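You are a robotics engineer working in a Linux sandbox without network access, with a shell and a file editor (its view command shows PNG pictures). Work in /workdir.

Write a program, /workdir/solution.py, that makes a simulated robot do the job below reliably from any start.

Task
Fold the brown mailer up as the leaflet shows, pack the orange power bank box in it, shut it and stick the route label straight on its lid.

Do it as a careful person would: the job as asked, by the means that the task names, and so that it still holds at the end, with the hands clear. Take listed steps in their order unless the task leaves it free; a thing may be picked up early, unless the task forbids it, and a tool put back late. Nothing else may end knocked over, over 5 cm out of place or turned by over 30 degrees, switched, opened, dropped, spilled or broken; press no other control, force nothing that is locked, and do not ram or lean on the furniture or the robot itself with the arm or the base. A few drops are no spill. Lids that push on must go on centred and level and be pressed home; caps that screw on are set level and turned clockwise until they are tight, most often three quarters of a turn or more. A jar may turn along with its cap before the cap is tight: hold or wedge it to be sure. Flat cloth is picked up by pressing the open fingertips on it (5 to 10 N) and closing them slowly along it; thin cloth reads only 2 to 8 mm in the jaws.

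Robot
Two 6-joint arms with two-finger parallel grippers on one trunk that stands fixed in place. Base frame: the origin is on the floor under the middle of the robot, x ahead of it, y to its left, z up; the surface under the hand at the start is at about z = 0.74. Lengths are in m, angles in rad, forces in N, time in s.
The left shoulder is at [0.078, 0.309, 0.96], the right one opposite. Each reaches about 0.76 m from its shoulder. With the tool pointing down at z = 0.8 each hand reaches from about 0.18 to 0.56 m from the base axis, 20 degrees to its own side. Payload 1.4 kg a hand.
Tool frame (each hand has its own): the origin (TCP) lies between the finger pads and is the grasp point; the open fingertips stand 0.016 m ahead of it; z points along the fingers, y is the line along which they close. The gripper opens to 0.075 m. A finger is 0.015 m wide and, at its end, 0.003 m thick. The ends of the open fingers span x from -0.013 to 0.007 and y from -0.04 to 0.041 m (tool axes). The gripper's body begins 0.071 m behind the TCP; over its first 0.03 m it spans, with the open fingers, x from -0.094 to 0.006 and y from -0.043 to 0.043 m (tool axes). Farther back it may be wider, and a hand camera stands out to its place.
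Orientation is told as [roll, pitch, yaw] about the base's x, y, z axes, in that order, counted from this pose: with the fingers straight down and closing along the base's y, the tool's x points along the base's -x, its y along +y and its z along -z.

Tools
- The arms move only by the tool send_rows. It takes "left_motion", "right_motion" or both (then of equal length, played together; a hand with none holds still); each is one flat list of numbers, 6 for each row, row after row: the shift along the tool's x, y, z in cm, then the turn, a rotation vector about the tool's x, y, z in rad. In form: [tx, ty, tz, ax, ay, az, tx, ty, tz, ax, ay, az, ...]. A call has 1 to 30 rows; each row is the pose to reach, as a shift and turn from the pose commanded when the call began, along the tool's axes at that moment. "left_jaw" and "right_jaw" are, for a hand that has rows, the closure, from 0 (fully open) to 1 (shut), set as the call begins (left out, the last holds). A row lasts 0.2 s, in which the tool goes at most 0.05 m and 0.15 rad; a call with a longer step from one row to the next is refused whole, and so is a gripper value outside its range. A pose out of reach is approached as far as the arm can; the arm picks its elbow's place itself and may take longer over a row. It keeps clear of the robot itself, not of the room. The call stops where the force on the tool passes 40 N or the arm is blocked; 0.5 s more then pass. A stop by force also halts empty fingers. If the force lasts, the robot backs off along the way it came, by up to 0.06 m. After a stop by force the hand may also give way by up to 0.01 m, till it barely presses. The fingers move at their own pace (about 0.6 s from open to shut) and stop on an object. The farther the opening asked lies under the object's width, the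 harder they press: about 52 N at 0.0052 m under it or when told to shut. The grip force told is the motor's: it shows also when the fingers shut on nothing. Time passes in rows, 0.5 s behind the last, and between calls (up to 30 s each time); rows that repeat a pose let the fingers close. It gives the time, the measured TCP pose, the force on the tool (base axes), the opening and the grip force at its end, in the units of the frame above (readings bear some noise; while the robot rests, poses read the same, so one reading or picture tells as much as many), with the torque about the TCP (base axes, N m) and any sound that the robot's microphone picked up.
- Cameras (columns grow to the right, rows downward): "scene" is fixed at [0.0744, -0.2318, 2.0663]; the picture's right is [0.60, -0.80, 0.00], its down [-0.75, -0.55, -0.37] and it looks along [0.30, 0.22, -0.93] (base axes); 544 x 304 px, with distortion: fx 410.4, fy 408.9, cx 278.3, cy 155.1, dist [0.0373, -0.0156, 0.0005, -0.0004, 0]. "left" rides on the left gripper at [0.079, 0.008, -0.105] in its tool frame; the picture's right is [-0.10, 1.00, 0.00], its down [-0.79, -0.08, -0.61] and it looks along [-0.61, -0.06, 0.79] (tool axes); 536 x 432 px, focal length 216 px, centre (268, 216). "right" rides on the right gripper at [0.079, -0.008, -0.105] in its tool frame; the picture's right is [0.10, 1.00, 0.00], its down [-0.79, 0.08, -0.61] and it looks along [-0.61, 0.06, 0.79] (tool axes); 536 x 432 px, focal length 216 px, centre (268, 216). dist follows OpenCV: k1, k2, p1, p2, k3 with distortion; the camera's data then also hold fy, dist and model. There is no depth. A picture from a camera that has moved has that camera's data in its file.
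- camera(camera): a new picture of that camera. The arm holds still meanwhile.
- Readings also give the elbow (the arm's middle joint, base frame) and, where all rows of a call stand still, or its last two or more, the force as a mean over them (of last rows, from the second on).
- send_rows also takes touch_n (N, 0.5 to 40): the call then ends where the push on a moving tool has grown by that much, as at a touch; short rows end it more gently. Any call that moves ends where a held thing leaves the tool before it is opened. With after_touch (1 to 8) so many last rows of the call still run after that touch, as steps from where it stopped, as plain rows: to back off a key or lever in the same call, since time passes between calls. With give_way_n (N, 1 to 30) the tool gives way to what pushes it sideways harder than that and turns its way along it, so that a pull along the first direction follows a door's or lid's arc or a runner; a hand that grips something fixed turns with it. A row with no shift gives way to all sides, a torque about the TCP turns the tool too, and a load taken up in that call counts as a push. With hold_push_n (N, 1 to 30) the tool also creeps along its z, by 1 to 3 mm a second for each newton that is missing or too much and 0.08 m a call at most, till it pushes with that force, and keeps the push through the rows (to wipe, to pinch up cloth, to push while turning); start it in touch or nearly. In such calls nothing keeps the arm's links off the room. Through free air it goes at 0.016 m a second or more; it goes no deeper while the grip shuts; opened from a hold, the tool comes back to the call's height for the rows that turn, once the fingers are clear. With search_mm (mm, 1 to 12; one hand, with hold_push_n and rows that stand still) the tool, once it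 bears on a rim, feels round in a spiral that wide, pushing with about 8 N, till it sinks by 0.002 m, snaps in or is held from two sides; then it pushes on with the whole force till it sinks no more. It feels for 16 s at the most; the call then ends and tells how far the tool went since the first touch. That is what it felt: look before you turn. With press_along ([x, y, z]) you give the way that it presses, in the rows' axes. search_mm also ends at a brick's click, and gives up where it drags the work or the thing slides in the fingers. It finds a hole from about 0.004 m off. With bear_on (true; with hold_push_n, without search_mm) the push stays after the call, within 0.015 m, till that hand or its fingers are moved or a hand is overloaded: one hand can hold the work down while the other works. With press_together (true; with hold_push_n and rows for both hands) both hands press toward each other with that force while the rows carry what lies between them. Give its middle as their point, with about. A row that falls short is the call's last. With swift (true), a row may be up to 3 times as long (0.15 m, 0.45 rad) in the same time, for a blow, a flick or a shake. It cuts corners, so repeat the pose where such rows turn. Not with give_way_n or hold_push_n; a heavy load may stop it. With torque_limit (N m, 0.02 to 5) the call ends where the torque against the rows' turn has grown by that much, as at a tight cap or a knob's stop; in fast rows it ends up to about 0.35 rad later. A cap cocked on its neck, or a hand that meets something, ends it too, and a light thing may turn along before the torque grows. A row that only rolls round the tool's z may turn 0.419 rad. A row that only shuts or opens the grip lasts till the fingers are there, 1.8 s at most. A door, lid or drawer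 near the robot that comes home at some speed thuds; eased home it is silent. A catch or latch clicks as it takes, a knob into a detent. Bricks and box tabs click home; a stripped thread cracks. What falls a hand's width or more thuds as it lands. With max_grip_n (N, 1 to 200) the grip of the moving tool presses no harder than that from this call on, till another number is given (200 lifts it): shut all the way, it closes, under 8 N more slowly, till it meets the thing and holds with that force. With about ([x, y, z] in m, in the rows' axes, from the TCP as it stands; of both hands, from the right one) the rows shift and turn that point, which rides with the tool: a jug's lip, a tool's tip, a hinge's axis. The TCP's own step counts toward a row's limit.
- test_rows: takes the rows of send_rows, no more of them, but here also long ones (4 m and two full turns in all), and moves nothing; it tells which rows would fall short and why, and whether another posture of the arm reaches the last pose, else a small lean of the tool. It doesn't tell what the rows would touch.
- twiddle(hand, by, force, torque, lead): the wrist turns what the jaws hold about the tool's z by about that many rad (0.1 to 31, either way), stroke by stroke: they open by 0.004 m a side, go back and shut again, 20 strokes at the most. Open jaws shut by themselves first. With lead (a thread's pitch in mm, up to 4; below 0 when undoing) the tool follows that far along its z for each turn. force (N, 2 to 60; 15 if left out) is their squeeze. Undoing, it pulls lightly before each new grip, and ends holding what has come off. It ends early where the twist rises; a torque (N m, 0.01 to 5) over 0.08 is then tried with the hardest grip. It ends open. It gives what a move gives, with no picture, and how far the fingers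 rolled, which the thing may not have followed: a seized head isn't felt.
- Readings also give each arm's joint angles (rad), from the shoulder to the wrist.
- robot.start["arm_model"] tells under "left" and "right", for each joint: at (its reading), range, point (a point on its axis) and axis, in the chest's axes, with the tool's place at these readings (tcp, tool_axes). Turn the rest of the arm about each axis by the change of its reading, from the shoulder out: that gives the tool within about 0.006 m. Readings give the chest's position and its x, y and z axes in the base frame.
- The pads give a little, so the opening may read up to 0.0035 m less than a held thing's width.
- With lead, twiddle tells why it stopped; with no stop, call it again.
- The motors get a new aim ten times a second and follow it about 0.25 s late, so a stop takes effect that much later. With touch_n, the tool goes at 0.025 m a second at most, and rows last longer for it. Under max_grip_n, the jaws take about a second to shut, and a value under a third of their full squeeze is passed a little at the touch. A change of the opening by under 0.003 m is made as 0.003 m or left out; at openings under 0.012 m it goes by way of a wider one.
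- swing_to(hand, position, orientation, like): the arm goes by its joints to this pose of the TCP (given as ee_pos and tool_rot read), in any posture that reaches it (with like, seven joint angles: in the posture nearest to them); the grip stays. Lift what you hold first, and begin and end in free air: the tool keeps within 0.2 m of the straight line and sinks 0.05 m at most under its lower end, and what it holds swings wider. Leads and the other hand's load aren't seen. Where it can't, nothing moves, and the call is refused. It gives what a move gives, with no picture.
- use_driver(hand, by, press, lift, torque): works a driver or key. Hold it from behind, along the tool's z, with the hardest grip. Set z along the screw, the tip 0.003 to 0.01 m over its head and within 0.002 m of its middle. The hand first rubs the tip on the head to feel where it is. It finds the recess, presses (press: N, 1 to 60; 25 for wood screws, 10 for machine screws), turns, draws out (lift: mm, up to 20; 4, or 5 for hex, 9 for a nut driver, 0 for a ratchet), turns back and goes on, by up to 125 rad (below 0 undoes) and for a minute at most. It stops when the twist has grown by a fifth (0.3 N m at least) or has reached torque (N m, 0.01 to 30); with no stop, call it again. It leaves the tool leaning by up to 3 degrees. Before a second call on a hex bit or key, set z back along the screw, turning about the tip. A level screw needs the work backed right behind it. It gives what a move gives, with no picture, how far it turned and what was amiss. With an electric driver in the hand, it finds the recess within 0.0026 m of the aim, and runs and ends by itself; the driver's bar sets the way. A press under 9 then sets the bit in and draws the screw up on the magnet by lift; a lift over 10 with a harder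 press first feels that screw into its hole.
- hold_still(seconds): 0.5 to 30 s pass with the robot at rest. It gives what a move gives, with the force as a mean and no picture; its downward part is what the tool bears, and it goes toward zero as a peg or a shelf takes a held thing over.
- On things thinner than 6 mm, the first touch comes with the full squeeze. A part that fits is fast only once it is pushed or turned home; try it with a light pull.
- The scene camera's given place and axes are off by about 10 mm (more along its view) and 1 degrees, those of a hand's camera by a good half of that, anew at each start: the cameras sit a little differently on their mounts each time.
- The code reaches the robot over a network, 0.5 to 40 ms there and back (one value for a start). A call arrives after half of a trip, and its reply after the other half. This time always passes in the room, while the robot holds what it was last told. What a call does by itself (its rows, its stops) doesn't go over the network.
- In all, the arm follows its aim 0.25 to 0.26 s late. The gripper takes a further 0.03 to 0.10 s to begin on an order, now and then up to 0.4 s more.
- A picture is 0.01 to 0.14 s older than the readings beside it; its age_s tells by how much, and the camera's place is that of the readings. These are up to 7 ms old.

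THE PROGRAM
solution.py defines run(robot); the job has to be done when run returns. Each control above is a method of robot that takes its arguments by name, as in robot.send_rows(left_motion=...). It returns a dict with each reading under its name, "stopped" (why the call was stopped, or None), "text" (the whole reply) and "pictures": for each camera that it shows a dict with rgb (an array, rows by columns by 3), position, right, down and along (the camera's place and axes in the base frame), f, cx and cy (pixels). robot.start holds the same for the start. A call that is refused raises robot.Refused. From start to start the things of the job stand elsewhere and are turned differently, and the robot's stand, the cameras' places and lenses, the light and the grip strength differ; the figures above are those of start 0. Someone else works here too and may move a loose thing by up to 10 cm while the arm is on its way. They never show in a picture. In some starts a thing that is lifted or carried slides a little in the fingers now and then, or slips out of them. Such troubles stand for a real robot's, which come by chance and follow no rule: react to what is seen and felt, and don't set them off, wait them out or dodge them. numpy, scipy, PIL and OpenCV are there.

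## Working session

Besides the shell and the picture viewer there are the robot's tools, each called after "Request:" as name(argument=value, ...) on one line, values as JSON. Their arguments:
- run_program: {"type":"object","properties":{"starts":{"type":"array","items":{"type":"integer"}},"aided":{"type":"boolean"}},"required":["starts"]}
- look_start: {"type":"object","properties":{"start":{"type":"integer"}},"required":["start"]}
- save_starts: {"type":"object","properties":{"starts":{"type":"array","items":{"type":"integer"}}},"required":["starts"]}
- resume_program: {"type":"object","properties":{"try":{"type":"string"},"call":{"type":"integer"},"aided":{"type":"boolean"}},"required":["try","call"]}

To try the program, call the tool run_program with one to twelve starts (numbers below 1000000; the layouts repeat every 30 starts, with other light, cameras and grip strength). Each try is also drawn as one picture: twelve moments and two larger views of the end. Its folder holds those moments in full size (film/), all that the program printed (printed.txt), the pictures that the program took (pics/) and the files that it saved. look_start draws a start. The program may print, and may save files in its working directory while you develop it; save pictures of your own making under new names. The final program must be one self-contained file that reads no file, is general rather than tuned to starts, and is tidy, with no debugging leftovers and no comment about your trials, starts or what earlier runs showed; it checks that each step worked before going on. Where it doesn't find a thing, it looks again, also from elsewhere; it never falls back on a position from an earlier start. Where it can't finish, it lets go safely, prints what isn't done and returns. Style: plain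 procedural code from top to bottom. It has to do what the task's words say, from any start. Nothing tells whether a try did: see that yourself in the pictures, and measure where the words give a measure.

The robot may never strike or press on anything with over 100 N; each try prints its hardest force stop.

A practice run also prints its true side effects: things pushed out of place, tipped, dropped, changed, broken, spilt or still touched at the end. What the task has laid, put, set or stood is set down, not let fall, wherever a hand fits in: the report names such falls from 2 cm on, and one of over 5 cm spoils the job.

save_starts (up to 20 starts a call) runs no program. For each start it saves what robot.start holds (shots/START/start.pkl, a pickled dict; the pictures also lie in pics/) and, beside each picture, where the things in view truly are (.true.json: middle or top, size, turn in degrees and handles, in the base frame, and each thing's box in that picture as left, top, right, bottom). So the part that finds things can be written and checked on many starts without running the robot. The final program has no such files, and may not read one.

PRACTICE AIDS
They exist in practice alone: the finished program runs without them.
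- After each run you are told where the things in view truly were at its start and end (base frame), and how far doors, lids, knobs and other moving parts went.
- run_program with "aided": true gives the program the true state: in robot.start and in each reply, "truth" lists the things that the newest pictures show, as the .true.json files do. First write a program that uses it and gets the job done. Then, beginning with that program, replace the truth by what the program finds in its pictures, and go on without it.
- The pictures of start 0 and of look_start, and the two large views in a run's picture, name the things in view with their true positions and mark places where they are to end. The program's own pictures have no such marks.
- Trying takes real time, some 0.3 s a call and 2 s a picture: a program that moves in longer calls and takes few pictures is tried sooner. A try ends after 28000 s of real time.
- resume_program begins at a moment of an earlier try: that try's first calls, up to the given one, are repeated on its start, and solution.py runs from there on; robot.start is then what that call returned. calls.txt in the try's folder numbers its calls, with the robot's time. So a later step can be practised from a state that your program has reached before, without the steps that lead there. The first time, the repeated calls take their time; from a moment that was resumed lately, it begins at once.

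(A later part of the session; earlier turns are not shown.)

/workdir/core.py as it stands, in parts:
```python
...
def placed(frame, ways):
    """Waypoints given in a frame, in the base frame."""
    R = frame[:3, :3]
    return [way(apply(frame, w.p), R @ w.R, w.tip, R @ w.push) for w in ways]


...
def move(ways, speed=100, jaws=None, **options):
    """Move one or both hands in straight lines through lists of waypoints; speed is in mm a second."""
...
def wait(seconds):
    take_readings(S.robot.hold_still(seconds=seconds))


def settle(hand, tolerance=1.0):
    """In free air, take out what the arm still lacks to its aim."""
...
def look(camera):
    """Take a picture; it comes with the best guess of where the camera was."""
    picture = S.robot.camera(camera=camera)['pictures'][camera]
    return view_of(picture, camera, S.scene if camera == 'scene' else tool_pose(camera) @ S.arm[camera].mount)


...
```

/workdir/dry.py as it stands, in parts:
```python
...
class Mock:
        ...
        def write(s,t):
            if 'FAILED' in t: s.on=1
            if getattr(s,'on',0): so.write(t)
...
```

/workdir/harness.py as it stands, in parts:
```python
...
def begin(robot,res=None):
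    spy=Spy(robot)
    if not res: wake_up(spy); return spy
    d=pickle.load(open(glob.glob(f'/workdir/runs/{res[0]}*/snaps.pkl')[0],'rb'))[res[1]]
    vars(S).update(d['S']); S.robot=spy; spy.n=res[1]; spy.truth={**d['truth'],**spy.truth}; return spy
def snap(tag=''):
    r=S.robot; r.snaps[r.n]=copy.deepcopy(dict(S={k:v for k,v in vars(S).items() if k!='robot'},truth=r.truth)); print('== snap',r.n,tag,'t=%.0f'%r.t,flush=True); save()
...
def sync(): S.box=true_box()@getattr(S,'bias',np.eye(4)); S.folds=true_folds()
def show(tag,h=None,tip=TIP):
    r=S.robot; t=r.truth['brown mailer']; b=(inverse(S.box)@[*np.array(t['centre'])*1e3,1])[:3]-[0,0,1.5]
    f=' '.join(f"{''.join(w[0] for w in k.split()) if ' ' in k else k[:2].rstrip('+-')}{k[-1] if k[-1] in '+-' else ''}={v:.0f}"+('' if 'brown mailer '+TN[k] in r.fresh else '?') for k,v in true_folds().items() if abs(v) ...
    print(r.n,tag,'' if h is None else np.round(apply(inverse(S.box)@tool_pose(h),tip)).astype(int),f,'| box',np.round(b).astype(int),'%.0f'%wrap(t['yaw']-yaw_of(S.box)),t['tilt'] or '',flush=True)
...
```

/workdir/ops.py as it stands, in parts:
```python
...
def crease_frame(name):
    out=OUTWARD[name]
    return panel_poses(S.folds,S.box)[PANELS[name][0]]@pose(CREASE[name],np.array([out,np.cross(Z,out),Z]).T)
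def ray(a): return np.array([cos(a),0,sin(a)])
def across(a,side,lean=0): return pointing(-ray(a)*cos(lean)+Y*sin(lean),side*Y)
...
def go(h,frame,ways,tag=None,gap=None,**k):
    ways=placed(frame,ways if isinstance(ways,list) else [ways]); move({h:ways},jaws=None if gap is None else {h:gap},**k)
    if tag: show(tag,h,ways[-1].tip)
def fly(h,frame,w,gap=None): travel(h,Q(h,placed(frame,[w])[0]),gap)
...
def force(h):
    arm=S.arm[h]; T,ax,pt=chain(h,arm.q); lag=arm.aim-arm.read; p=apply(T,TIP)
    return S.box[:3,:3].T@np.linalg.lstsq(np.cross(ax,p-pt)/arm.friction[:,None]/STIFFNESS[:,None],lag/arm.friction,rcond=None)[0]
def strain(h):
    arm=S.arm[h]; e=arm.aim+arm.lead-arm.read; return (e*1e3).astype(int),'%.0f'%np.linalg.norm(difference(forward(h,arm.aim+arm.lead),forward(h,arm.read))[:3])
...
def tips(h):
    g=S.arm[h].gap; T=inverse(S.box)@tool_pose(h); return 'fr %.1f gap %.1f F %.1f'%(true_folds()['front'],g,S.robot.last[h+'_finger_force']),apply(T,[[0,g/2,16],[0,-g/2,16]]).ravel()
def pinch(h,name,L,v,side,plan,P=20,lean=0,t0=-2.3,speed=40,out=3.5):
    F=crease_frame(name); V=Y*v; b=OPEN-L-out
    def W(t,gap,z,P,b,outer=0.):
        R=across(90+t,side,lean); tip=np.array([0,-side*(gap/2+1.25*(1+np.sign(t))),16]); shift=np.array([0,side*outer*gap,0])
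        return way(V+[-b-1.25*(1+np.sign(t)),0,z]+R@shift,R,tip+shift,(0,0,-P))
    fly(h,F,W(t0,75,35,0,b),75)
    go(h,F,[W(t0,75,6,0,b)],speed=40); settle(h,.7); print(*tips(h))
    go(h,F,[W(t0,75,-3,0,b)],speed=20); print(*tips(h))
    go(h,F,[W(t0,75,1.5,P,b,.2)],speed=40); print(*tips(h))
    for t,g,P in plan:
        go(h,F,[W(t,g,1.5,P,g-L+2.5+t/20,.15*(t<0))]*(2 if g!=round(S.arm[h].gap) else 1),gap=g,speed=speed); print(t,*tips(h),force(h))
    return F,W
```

```bash
cd /workdir
python - <<'EOF'
s=open('ops.py').read(); s=s[:s.index('def pinch')]+'''def pinch(h,name,L,v,side,plan,g=61,lean=0,speed=40,out=3.5,P=22):
    F=crease_frame(name); V=Y*v; a0=S.folds[name]; t0=max(-2.3,a0-8); b=OPEN-L-out
    def W(t,gap,z,P,b,outer=0.):
        R=across(90+t,side,lean); tip=np.array([0,-side*(gap/2+1.25*(1+np.sign(t))),16]); shift=np.array([0,side*outer*gap,0])
        return way(V+[-b-1.25*(1+np.sign(t)),0,z]+R@shift,R,tip+shift,(0,0,-P))
    fly(h,F,W(t0,75,35,0,b),75)
    go(h,F,[W(t0,75,6,0,b)],speed=40); settle(h,.7); o=.2*(t0<0)
    go(h,F,[W(t0,75,-3,0,b),W(t0,75,1.5,P,b,o)],speed=30); print(*tips(h))
    c=g+4; b=c-L+1.5
    go(h,F,[W(t0,c,1.5,P,b,o)]*2,gap=g); print(*tips(h))
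    for t,P in plan:
        go(h,F,W(t0+t,c-t/15,1.5,P,b),speed=speed); print(t,*tips(h),force(h))
    wait(5); print(*tips(h))
    go(h,F,[W(t0+t,c,1.5,4,b)],gap=75); go(h,F,[W(t0+t,75,50,0,b)]); wait(2); show('off'); sync()
'''
open('ops.py','w').write(s)
EOF
cat > solution.py <<'EOF'
import sys; sys.path.insert(0,'/workdir')
from ops import *
@guarded
def run(robot):
    begin(robot,('034_start22',49)); look('scene'); show('start')
    for k in range(2): pinch('left','front',59.7,-28,-1,[(15,22),(22,21),(28,20),(33,18)]); snap()
EOF
python dry.py 22 034_start22 49
```

```text
dry end t=41
```

Request:
resume_program(try="034_start22", call=49, aided=true)

```text
start 22: the program ran to its end; ended at 123 s after 8 calls; force stops 1, the hardest at 40 N; side effects: post box is still touched; picture: runs/044_start22/film.png
truly, at the start (base frame, m): brown mailer middle [0.358, -0.009, 0.741], turned -56.0 degrees; orange power bank box middle [0.404, 0.321, 0.755], turned 10.0 degrees; brown mailer inside top [0.361, -0.006, 0.743], turned -56.0 degrees; route label middle [0.483, -0.341, 0.815], turned -88.0 degrees; brown mailer left wall top middle [0.274, 0.117, 0.741], turned to -0.0 degrees (shut 90.0, open 0.0); brown mailer left outer wall middle [0.293, 0.09, 0.741], turned to -0.0 degrees (shut 90.0, open 0.0); brown mailer left back ear middle [0.365, 0.125, 0.741], turned to 0.0 degrees (shut 90.0, open 0.0); brown mailer left inner wall middle [0.257, 0.144, 0.741], turned to -0.0 degrees (shut 90.0, open 0.0); brown mailer left front ear middle [0.232, 0.037, 0.741], turned to -0.0 degrees (shut 90.0, open 0.0); brown mailer left lid wing middle [0.437, 0.162, 0.741], turned to 0.0 degrees (shut 90.0, open 0.0); brown mailer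 back wall middle [0.426, 0.036, 0.741], turned to -0.0 degrees (shut 90.0, open 0.0); brown mailer front wall middle [0.291, -0.053, 0.741], turned to 0.0 degrees (shut 90.0, open 0.0); brown mailer lid middle [0.492, 0.08, 0.741], turned to -0.0 degrees (shut 90.0, open 0.0); brown mailer tuck flap middle [0.555, 0.122, 0.741], turned to -0.0 degrees (shut 90.0, open 0.0); brown mailer right back ear middle [0.484, -0.054, 0.741], turned to 0.0 degrees (shut 90.0, open 0.0); brown mailer right outer wall middle [0.423, -0.107, 0.741], turned to -0.0 degrees (shut 90.0, open 0.0)
truly, at the end (base frame, m): brown mailer middle [0.358, -0.009, 0.742], turned -56.0 degrees; orange power bank box middle [0.404, 0.321, 0.755], turned 10.0 degrees; brown mailer inside top [0.362, -0.006, 0.743], turned -56.0 degrees; route label middle [0.483, -0.341, 0.815], turned -88.0 degrees; brown mailer front wall middle [0.291, -0.053, 0.742], turned to 0.1 degrees (shut 90.0, open 0.0); brown mailer left front ear middle [0.233, 0.037, 0.742], turned to 0.4 degrees (shut 90.0, open 0.0); brown mailer left outer wall middle [0.293, 0.09, 0.742], turned to 0.2 degrees (shut 90.0, open 0.0); brown mailer right front ear middle [0.352, -0.142, 0.742], turned to 0.1 degrees (shut 90.0, open 0.0); brown mailer left wall top middle [0.275, 0.117, 0.742], turned to -0.0 degrees (shut 90.0, open 0.0); brown mailer back wall middle [0.426, 0.036, 0.742], turned to -0.0 degrees (shut 90.0, open 0.0); brown mailer right outer wall middle [0.424, -0.107, 0.742], turned to 0.1 degrees (shut 90.0, open 0.0); brown mailer left inner wall middle [0.257, 0.144, 0.742], turned to -0.0 degrees (shut 90.0, open 0.0); brown mailer left back ear middle [0.365, 0.125, 0.742], turned to 0.0 degrees (shut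 90.0, open 0.0); brown mailer right wall top middle [0.442, -0.134, 0.742], turned to 0.0 degrees (shut 90.0, open 0.0); brown mailer right back ear middle [0.484, -0.054, 0.742], turned to 0.0 degrees (shut 90.0, open 0.0); brown mailer right inner wall middle [0.46, -0.161, 0.742], turned to 0.0 degrees (shut 90.0, open 0.0)
truly, parts that move: brown mailer left wall top turns from 90 (shut) to 0 (open) degrees: -0 at the start, -0 to -0 on the way, -0 at the end; brown mailer left outer wall turns from 90 (shut) to 0 (open) degrees: -0 at the start, -0 to 0.2 on the way, 0.2 at the end; brown mailer left back ear turns from 90 (shut) to 0 (open) degrees: 0 at the start, 0 to 0 on the way, 0 at the end; brown mailer left inner wall turns from 90 (shut) to 0 (open) degrees: -0 at the start, -0 to -0 on the way, -0 at the end; brown mailer left front ear turns from 90 (shut) to 0 (open) degrees: -0 at the start, -0 to 0.4 on the way, 0.4 at the end; brown mailer left lid wing turns from 90 (shut) to 0 (open) degrees: 0 at the start, 0 to 0 on the way, 0 at the end; brown mailer back wall turns from 90 (shut) to 0 (open) degrees: -0 at the start, -0 to -0 on the way, -0 at the end; brown mailer front wall turns from 90 (shut) to 0 (open) degrees: 0 at the start, 0 to 0.1 on the way, 0.1 at the end
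50 start   | box [0 0 0] -0 
fr 0.0 gap 74.7 F 0.2 [ -30.7  -39.6    3.2  -30.9 -114.3    0.6]
FAILED [('run', 6), ('pinch', 41), ('go', 10)] stopped in row 2 (left hand): the force on the tool passed its limit at 40 N (the readings are from after the stop); the commanded pose is now the measured one
```

```bash
cd /workdir; sed -i 's/out=3.5,P=22/out=3.5,P=17/; s/g=61/g=62/' ops.py; sed -i 's/\[(15,22),(22,21),(28,20),(33,18)\]/[(15,17),(20,17),(24,17),(28,17),(32,17)]/' solution.py;  python dry.py 22 034_start22 49
```

```text
dry end t=42
```

Request:
resume_program(try="034_start22", call=49, aided=true)

```text
start 22: the program ran to its end; ended at 161 s after 33 calls; force stops 0; side effects: none; picture: runs/045_start22/film.png
truly, at the start (base frame, m): brown mailer middle [0.358, -0.009, 0.741], turned -56.0 degrees; orange power bank box middle [0.404, 0.321, 0.755], turned 10.0 degrees; brown mailer inside top [0.361, -0.006, 0.743], turned -56.0 degrees; route label middle [0.483, -0.341, 0.815], turned -88.0 degrees; brown mailer left wall top middle [0.274, 0.117, 0.741], turned to -0.0 degrees (shut 90.0, open 0.0); brown mailer left outer wall middle [0.293, 0.09, 0.741], turned to -0.0 degrees (shut 90.0, open 0.0); brown mailer left back ear middle [0.365, 0.125, 0.741], turned to 0.0 degrees (shut 90.0, open 0.0); brown mailer left inner wall middle [0.257, 0.144, 0.741], turned to -0.0 degrees (shut 90.0, open 0.0); brown mailer left front ear middle [0.232, 0.037, 0.741], turned to -0.0 degrees (shut 90.0, open 0.0); brown mailer left lid wing middle [0.437, 0.162, 0.741], turned to 0.0 degrees (shut 90.0, open 0.0); brown mailer back wall middle [0.426, 0.036, 0.741], turned to -0.0 degrees (shut 90.0, open 0.0); brown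 mailer front wall middle [0.291, -0.053, 0.741], turned to 0.0 degrees (shut 90.0, open 0.0); brown mailer lid middle [0.492, 0.08, 0.741], turned to -0.0 degrees (shut 90.0, open 0.0); brown mailer tuck flap middle [0.555, 0.122, 0.741], turned to -0.0 degrees (shut 90.0, open 0.0); brown mailer right back ear middle [0.484, -0.054, 0.741], turned to 0.0 degrees (shut 90.0, open 0.0); brown mailer right outer wall middle [0.423, -0.107, 0.741], turned to -0.0 degrees (shut 90.0, open 0.0)
truly, at the end (base frame, m): brown mailer middle [0.358, -0.008, 0.741], turned -56.0 degrees; orange power bank box middle [0.404, 0.321, 0.755], turned 10.0 degrees; route label middle [0.483, -0.341, 0.815], turned -88.0 degrees; brown mailer front wall middle [0.293, -0.052, 0.752], turned to 20.7 degrees (shut 90.0, open 0.0); brown mailer left front ear middle [0.234, 0.038, 0.751], turned to 0.0 degrees (shut 90.0, open 0.0); brown mailer left outer wall middle [0.293, 0.09, 0.742], turned to 0.3 degrees (shut 90.0, open 0.0); brown mailer right front ear middle [0.354, -0.141, 0.751], turned to 0.0 degrees (shut 90.0, open 0.0); brown mailer left wall top middle [0.274, 0.117, 0.742], turned to -0.0 degrees (shut 90.0, open 0.0); brown mailer back wall middle [0.426, 0.037, 0.742], turned to 0.0 degrees (shut 90.0, open 0.0); brown mailer right outer wall middle [0.424, -0.106, 0.742], turned to 0.2 degrees (shut 90.0, open 0.0); brown mailer left inner wall middle [0.257, 0.144, 0.742], turned to -0.0 degrees (shut 90.0, open 0.0); brown mailer left back ear middle [0.365, 0.125, 0.742], turned to 0.0 degrees (shut 90.0, open 0.0); brown mailer right wall top middle [0.442, -0.134, 0.742], turned to 0.0 degrees (shut 90.0, open 0.0); brown mailer right back ear middle [0.484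, -0.053, 0.742], turned to 0.0 degrees (shut 90.0, open 0.0); brown mailer right inner wall middle [0.46, -0.16, 0.742], turned to 0.0 degrees (shut 90.0, open 0.0); brown mailer lid middle [0.492, 0.081, 0.742], turned to -0.0 degrees (shut 90.0, open 0.0)
truly, parts that move: brown mailer left wall top turns from 90 (shut) to 0 (open) degrees: -0 at the start, -0 to -0 on the way, -0 at the end; brown mailer left outer wall turns from 90 (shut) to 0 (open) degrees: -0 at the start, -0 to 0.3 on the way, 0.3 at the end; brown mailer left back ear turns from 90 (shut) to 0 (open) degrees: 0 at the start, 0 to 0 on the way, 0 at the end; brown mailer left inner wall turns from 90 (shut) to 0 (open) degrees: -0 at the start, -0 to -0 on the way, -0 at the end; brown mailer left front ear turns from 90 (shut) to 0 (open) degrees: -0 at the start, -0 to -0 on the way, 0 at the end; brown mailer left lid wing turns from 90 (shut) to 0 (open) degrees: 0 at the start, 0 to 0 on the way, 0 at the end; brown mailer back wall turns from 90 (shut) to 0 (open) degrees: -0 at the start, -0 to -0 on the way, 0 at the end; brown mailer front wall turns from 90 (shut) to 0 (open) degrees: 0 at the start, 0 to 43.1 on the way, 20.7 at the end
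50 start   | box [0 0 0] -0 
fr 0.0 gap 74.9 F 0.2 [ -26.   -38.8    2.7  -25.9 -113.6    0.1]
fr 0.5 gap 63.9 F 10.1 [ -24.2  -45.4    2.9  -24.  -109.3    0.8]
15 fr 15.5 gap 63.4 F 7.7 [ -24.6  -45.3    3.3  -24.2 -107.4   16.2] [  0.8  -0.5 -11.4]
20 fr 21.2 gap 63.0 F 6.4 [ -24.2  -44.8    3.8  -23.9 -105.1   22.2] [  0.5  -0.4 -11.6]
24 fr 25.7 gap 62.8 F 4.8 [ -24.5  -45.2    3.9  -24.1 -103.8   26.4] [  0.7  -0.1 -11.5]
28 fr 29.7 gap 62.5 F 3.6 [ -24.7  -45.     4.1  -24.5 -101.6   30.6] [  0.7  -0.  -12.2]
32 fr 8.1 gap 61.0 F 0.0 [-24.6 -45.3   4.5 -24.7 -98.4  34.6] [  0.5  -0.2 -13.2]
fr 8.1 gap 61.0 F 0.0 [-24.6 -45.5   4.6 -24.9 -98.4  35. ]
66 off  fr=8 | box [0 0 0] -0 
== snap 66  t=138
fr 8.1 gap 75.1 F 0.0 [ -28.   -40.4    3.8  -27.6 -115.5    3.5]
fr 9.0 gap 64.3 F 11.8 [ -28.1  -44.6    3.8  -27.6 -108.9    3.5]
15 fr 25.3 gap 63.4 F 6.7 [ -28.1  -44.1    3.8  -27.7 -105.6   19.1] [  1.1  -0.6 -11.3]
20 fr 31.0 gap 62.8 F 4.9 [ -28.1  -45.     4.   -27.8 -104.2   24.9] [  1.3  -0.4 -11.7]
24 fr 35.3 gap 62.6 F 2.9 [ -28.4  -44.3    4.1  -28.1 -101.9   28.6] [  1.2  -0.  -10.9]
28 fr 39.8 gap 62.3 F 1.1 [-28.6 -44.2   4.4 -28.3 -99.6  32.8] [  1.4   0.1 -11.6]
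32 fr 43.1 gap 61.9 F 0.4 [-28.4 -44.    4.7 -28.1 -97.   36.7] [  1.2   0.2 -12.1]
fr 43.1 gap 61.9 F 0.1 [-28.3 -44.1   4.7 -28.1 -96.8  37.1]
82 off  fr=21 | box [-1  1  0] 0 
== snap 82  t=161
```

```bash
cd /workdir
cat >> ops.py <<'EOF'
def seize(h,name,L,v,side,e=55,lean=0,depth=22,G=44):
    """grip a raised flap"""
    F=crease_frame(name); V=Y*v; R=across(e,side,lean); tip=np.array([0,side*G/2,16]); E=V+L*ray(S.folds[name]); n=ray(e+90)
    d=min(depth,(E[2]-6)/sin(e))
    fly(h,F,way(E+25*ray(e)-2*n+12*Z,R,tip),G)
    go(h,F,[way(E+6*ray(e)-7*n,R,tip),way(E-(d-5)*ray(e)-5*n,R,tip),way(E-d*ray(e)+0*n,R,tip)],'under',speed=40)
    go(h,F,[way(V+(L-depth)*ray(e),R)],speed=60,gap=0,max_grip_n=35); wait(1); show('gap %.1f'%S.arm[h].gap,h)
    return lambda a,P=3,r=L-depth,lean=lean:placed(F,[way(V+r*ray(a),across(a,side,lean),push=(0,0,-P))])[0]
EOF
cat > solution.py <<'EOF'
import sys; sys.path.insert(0,'/workdir')
from ops import *
@guarded
def run(robot):
    begin(robot,('045_start22',82)); h='left'
    W=seize(h,'front',59.7,-28,-1,e=58,lean=0); look(h); look('scene')
    for A in ((70,80,90),(100,110,120),(130,140,147)):
        move({h:[W(a) for a in A]},speed=60); show(A[-1],h); print(strain(h))
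    for i in range(3): wait(3); show('w')
    move({h:[W(a) for a in (130,115,100,90)]},speed=60); show('90',h); snap()
    move({h:[W(90,0),W(90,0,95)]},jaws={h:40},speed=60); show('off'); wait(3); show('off'); look('scene')
EOF
python dry.py 22 045_start22 82
```

```text
!! [6, 51, 10]left trunk -6 hands 207
FAILED [('run', 8), ('move', 395)] the left hand cannot reach [326.   4. 762.]
dry end t=12
```

```bash
cd /workdir; ls; wc -l src/*.py ops.py harness.py dry.py solution.py
```

```text
__pycache__
an1.py
an10.py
an11.py
an12.py
an2.py
an3.py
an4.py
an5.py
an6.py
an7.py
an8.py
an9.py
build.py
core.py
dev0.py
dev1.py
dev2.py
dry.py
half.npy
harness.py
kin.py
ops.py
pics
runs
sheet.py
shots
solution.py
src
start0
t1.py
t2.py
t3.py
t4.py
t5.py
t6.py
tmp
  164 src/a_geometry.py
  142 src/b_arm.py
  197 src/c_motion.py
  203 src/d_vision.py
  133 src/e_calibrate.py
   53 ops.py
   53 harness.py
   47 dry.py
   11 solution.py
 1003 total
```

```bash
cd /workdir; cat src/a_geometry.py src/b_arm.py
```

```text
"""Fold the mailer, pack the power bank in it, shut it and stick the label on its lid.

Lengths are in mm and forces in N. Joint angles are in rad, all other angles in degrees.
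"""
from types import SimpleNamespace

import cv2
import numpy as np
from scipy.ndimage import map_coordinates
from scipy.optimize import least_squares
from scipy.spatial.transform import Rotation

HANDS = ('left', 'right')
OTHER = {'left': 'right', 'right': 'left'}
TABLE = 740.0
X, Y, Z = np.eye(3)

# What the program knows about the robot and the room; run() fills it in.
S = SimpleNamespace()


class Failed(Exception):
    """A step did not work."""


# ---------------------------------------------------------------- geometry

def cos(degrees):
    return np.cos(np.radians(degrees))


def sin(degrees):
    return np.sin(np.radians(degrees))


def unit(v):
    return np.asarray(v, float) / np.linalg.norm(v, axis=-1, keepdims=True)


def wrap(degrees, period=360):
    return (degrees + period / 2) % period - period / 2


def from_rotvec(v):
    return Rotation.from_rotvec(v).as_matrix()


def to_rotvec(R):
    return Rotation.from_matrix(R).as_rotvec()


def spin(axis, radians):
    """Rotation matrices about a unit axis, for one angle or many."""
    K = np.array([[0, -axis[2], axis[1]], [axis[2], 0, -axis[0]], [-axis[1], axis[0], 0]])
    a = np.asarray(radians, float)[..., None, None]
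    return np.eye(3) + np.sin(a) * K + (1 - np.cos(a)) * (K @ K)


def turn(axis, degrees):
    return spin(axis, np.radians(degrees))


def pose(p, R=np.eye(3)):
    p = np.asarray(p, float)
    T = np.zeros(np.broadcast_shapes(p.shape[:-1], R.shape[:-2]) + (4, 4))
    T[..., :3, :3], T[..., :3, 3], T[..., 3, 3] = R, p, 1
    return T


def on_table(x, y, yaw):
    return pose([x, y, TABLE], turn(Z, yaw))


def yaw_of(T):
    return np.degrees(np.arctan2(T[1, 0], T[0, 0]))


def inverse(T):
    return np.linalg.inv(T)


def apply(T, points):
    return np.asarray(points, float) @ np.swapaxes(T[..., :3, :3], -1, -2) + (
        T[..., None, :3, 3] if np.ndim(points) > 1 else T[..., :3, 3])


def nudged(T, twist):
    """T shifted and turned about its own origin, along the base axes."""
    return pose(T[:3, 3] + twist[:3], from_rotvec(twist[3:]) @ T[:3, :3])


def difference(A, B):
    """The twist that nudges B into A."""
    return np.r_[A[:3, 3] - B[:3, 3], to_rotvec(A[:3, :3] @ B[:3, :3].T)]


def pointing(fingers, camera_side):
    """Tool axes from the way the fingers point and the side that the camera is on."""
    z = unit(fingers)
    y = unit(np.cross(z, camera_side))
    return np.array([np.cross(y, z), y, z]).T


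# ---------------------------------------------------------------- the mailer's shape
# Mailer frame: origin under the middle of its base, x to its right, y toward the lid.
# A name ending in + or - is the panel on the +x or -x side.

CARD = 3.0


def both_sides(half):
    return half + [(-x, y) for x, y in reversed(half) if x]


def list_panels():
    """Each panel: its parent, a point on its crease, the way it points when flat, its outline."""
    panels = {
        'base': (None, (0, 0), (0, 1), both_sides([(88.2, -51.5), (88.2, 51.5)])),
        'front': ('base', (0, -51.5), (0, -1),
                  both_sides([(0, -100.5), (7.5, -103.5), (11, -111.2), (85, -111.2), (85, -51.5)])),
        'back': ('base', (0, 51.5), (0, 1), both_sides([(85, 51.5), (85, 110.5)])),
        'lid': ('back', (0, 110.5), (0, 1), both_sides([(76.8, 110.5), (76.8, 210.2)])),
        'tuck': ('lid', (0, 210.2), (0, 1),
                 both_sides([(72.3, 210.2), (72.3, 243), (69.5, 253), (61.5, 261), (50, 264.3)])),
    }
    ear = [(85, 54.8), (128, 54.8), (132.3, 59), (132.3, 93.5), (107.5, 108), (85, 108.8)]
    for mark, s in (('+', 1), ('-', -1)):
        for name, parent, crease, outline in (
                ('front ear', 'front', (85, -81.8), [(x, -y) for x, y in reversed(ear)]),
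                ('back ear', 'back', (85, 81.8), ear),
                ('outer', 'base', (88.2, 0), [(88.2, -53.3), (147.2, -53.3), (147.2, 53.3), (88.2, 53.3)]),
                ('top', 'outer' + mark, (147.2, 0), [(147.2, -49.3), (154, -49.3), (154, 49.3), (147.2, 49.3)]),
                ('inner', 'top' + mark, (154, 0), [(154, -49), (210.8, -46.3), (210.8, -10), (213.8, -8),
                                                   (213.8, 8), (210.8, 10), (210.8, 46.3), (154, 49)]),
                ('wing', 'lid', (76.8, 171), [(76.8, 112.5), (85, 114.5), (94.5, 118.8), (103, 124.8), (112, 134),
                                              (120, 145), (126.7, 156), (126.7, 186.5), (76.8, 204.2)])):
            panels[name + mark] = (parent, (s * crease[0], crease[1]), (s, 0), [(s * x, y) for x, y in outline[::s]])
    return panels


PANELS = list_panels()
NAMES = list(PANELS)
CREASE = {name: np.array([*panel[1], CARD / 2]) for name, panel in PANELS.items()}
OUTWARD = {name: np.array([*panel[2], 0.0]) for name, panel in PANELS.items()}


def panel_poses(folds, frame=np.eye(4)):
    """For each panel the transform from the flat blank to where it is, given the creases' angles."""
    poses = {'base': frame}
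    for name in NAMES[1:]:
        R = turn(np.cross(OUTWARD[name], Z), folds[name])
        poses[name] = poses[PANELS[name][0]] @ pose(CREASE[name] - R @ CREASE[name], R)
    return poses


def panel_blocks(folds, frame):
    """The mailer as thin blocks, each a pose and half sizes."""
    blocks = []
    for name, T in panel_poses(folds, frame).items():
        low, high = np.min(PANELS[name][3], 0), np.max(PANELS[name][3], 0)
        blocks.append((T @ pose([*(low + high) / 2, CARD / 2]), np.array([*(high - low) / 2, CARD / 2])))
    return blocks


# ---------------------------------------------------------------- the arms

SIDE = {'left': -1, 'right': 1}
FOOT = {hand: pose([60, -300 * SIDE[hand], 960]) for hand in HANDS}
JOINTS = [0, 1, 3, 4, 5, 6]
LOW = np.array([-2.58, -1.53, 0.04, -1.53, 0.04, -2.05])
HIGH = np.array([3.01, 2.05, 2.85, 1.53, 3.10, 2.05])
LINKS = np.array([(20, 0, 0), (0, 0, 264), (-60, 0, 245), (0, 0, 74), (0, 0, 0), (44, 0, 166.3)])
STIFFNESS = np.array([80, 80, 80, 10, 10, 10]) * 1e3       # of the motors, N mm / rad
SAG = np.array([0, 1.3, 1.3, 10, 8, 10]) * 1e-6            # of the gears behind them, rad / (N mm)
BACKLASH = np.array([2, 1.5, 0.7, 1.3, 2.8, 1.7]) * 1e-3
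FRICTION = np.array([9, 24, 18, 21, 20, 17]) * 1e-3        # how far a moving joint trails its aim
DOWN = np.diag([-1.0, 1.0, -1.0])
TIP = np.array([0, 0, 16.0])
OPEN = 75.0


def chain(hand, q):
    """The tool's pose, the joints' axes and a point on each, for one posture or many."""
    s, foot = SIDE[hand], S.arm[hand].foot
    q = np.asarray(q, float) - [0, 0, 0, 0, np.pi / 2, 0]
    R, p = foot[:3, :3], np.broadcast_to(foot[:3, 3], q.shape[:-1] + (3,))
    axes, points = [], []
    for j, axis in enumerate((s * Z, Y, Y, Y, s * X, s * Z)):
        R = R @ spin(axis, q[..., j])
        axes.append(R @ axis)
        points.append(p)
        p = p + R @ LINKS[j]
    return pose(p, R), np.stack(axes, -2), np.stack(points, -2)


def forward(hand, q):
    return chain(hand, q)[0]


def posture(hand, T):
    """Joint angles for tool poses; NaN where the arm is too short."""
    s, T = SIDE[hand], inverse(S.arm[hand].foot) @ T
    wrist = T[..., :3, 3] - T[..., :3, :3] @ LINKS[5]
    yaw = np.arctan2(wrist[..., 1], wrist[..., 0])
    R = spin(Z, -yaw) @ T[..., :3, :3]
    pitch = np.arctan2(R[..., 0, 2], R[..., 2, 2]) % (2 * np.pi)
    out = np.hypot(wrist[..., 0], wrist[..., 1]) - LINKS[0, 0] - LINKS[3, 2] * np.sin(pitch)
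    up = wrist[..., 2] - LINKS[3, 2] * np.cos(pitch)
    upper, fore = np.linalg.norm(LINKS[1:3], axis=1)
    with np.errstate(invalid='ignore'):
        bend = np.arccos((out ** 2 + up ** 2 - upper ** 2 - fore ** 2) / (2 * upper * fore))
    shoulder = np.arctan2(out, up) - np.arctan2(fore * np.sin(bend), upper + fore * np.cos(bend))
    elbow = bend + np.arctan2(-LINKS[2, 0], LINKS[2, 2])
    return np.stack([s * yaw, shoulder, elbow, pitch - shoulder - elbow,
                     np.pi / 2 - s * np.arcsin(np.clip(R[..., 1, 2], -1, 1)),
                     s * np.arctan2(R[..., 1, 0], R[..., 1, 1])], -1)


def told_pose(hand, q):
    """The pose that the robot reports, or must be told, for motor angles."""
    return FOOT[hand] @ inverse(S.arm[hand].foot) @ forward(hand, q)


def motor_angles(hand, told):
    return posture(hand, S.arm[hand].foot @ inverse(FOOT[hand]) @ told)


def joint_margin(q):
    """How far postures keep from the joints' ends, in rad; below 0 if out of reach."""
    return np.nan_to_num(np.minimum(q - LOW, HIGH - q), nan=-1).min(-1)


def load_torques(axes, points, place, force):
    return (axes * np.cross(place[..., None, :] - points, np.asarray(force, float)[..., None, :])).sum(-1)


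def weight_torques(hand, q):
    T, axes, points = chain(hand, q)
    total = 0
    for weight, last_joint, place in ((11.8, 1, (points[..., 1, :] + points[..., 2, :]) / 2),
                                      (9.8, 2, (points[..., 2, :] + points[..., 3, :]) / 2),
                                      (4.9, 4, points[..., 4, :]), (7.8, 5, apply(T, [-35, 0, -100]))):
        total = total + load_torques(axes, points, place, -weight * Z) * (np.arange(6) <= last_joint)
    return total


def misreading(hand, q):
    """True joint angles less the motors' readings."""
    return S.arm[hand].zero + S.arm[hand].sag * weight_torques(hand, q)


def tool_pose(hand):
    """Where the tool truly is."""
    arm = S.arm[hand]
    lag = arm.aim + arm.lead - arm.read
    strain = np.sign(lag) * BACKLASH + SAG * STIFFNESS * (lag - np.clip(lag, -arm.friction, arm.friction))
    return forward(hand, arm.read + misreading(hand, arm.read) - strain)


# ---------------------------------------------------------------- keeping clear

FINGER_BALLS = np.array([(0, 2, 11, 5.5), (-2, 3, -4, 8), (-14, 3, -6, 7), (-3, 5, -24, 11), (-26, 5, -24, 11),
                         (-4, 10, -45, 13), (-30, 10, -45, 13), (-56, 10, -48, 12), (-85, 10, -57, 12)], float)
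PALM_BALLS = np.array([(x, y, -80, 19) for x in (-12, -46, -80) for y in (-25, 0, 25)] + [
    (-44, 0, -112, 34), (-44, 0, -145, 34), (-44, 0, -172, 38), (79, 0, -105, 18), (45, 0, -118, 13),
    (15, 0, -115, 13)], float)

TRUNK = [(pose([0, 0, 600]), np.array([168, 480, 262])), (pose([-50, 0, 1000]), np.array([110, 130, 400])),
         (pose([60, 300, 900]), np.array([66, 66, 110])), (pose([60, -300, 900]), np.array([66, 66, 110]))]


def arm_balls(hand, q, gap):
    """Centres and radii of balls that cover fingers, palm, camera and arm. The two fingertips come first."""
    T, axes, points = chain(hand, q)
    fingers = [(x, s * (y + gap / 2), z, r) for x, y, z, r in FINGER_BALLS for s in (1, -1)]
    balls = np.vstack([fingers, PALM_BALLS])
    elbow, wrist = points[..., 2:3, :], points[..., 3:4, :]
    forearm = elbow + (wrist - elbow) * np.linspace(0, 1, 6)[:, None]
    motor = points[..., 4:5, :] + SIDE[hand] * axes[..., 4:5, :] * np.array([[-70], [39]])
    return np.concatenate([apply(T, balls[:, :3]), motor, forearm], -2), np.r_[balls[:, 3], 40, 29, [38] * 6]


def gap_to_blocks(balls, blocks):
    """For each posture, the least distance from the balls to any of the blocks."""
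    centres, radii = balls
    least = np.full(centres.shape[:-2], 1e3)
    for T, half in blocks:
        beyond = np.abs((centres - T[:3, 3]) @ T[:3, :3]) - half
        distance = np.linalg.norm(np.maximum(beyond, 0), axis=-1) + np.minimum(beyond.max(-1), 0)
        least = np.minimum(least, (distance - radii).min(-1))
    return least


def gap_to_balls(balls, others):
    distance = np.linalg.norm(balls[0][..., :, None, :] - others[0][..., None, :, :], axis=-1)
    return (distance - balls[1][:, None] - others[1]).min((-1, -2))


def gap_to_table(balls):
    return (balls[0][..., 2] - balls[1]).min(-1) - TABLE


def gap_to_trunk(balls):
    return gap_to_blocks(balls, TRUNK)
```

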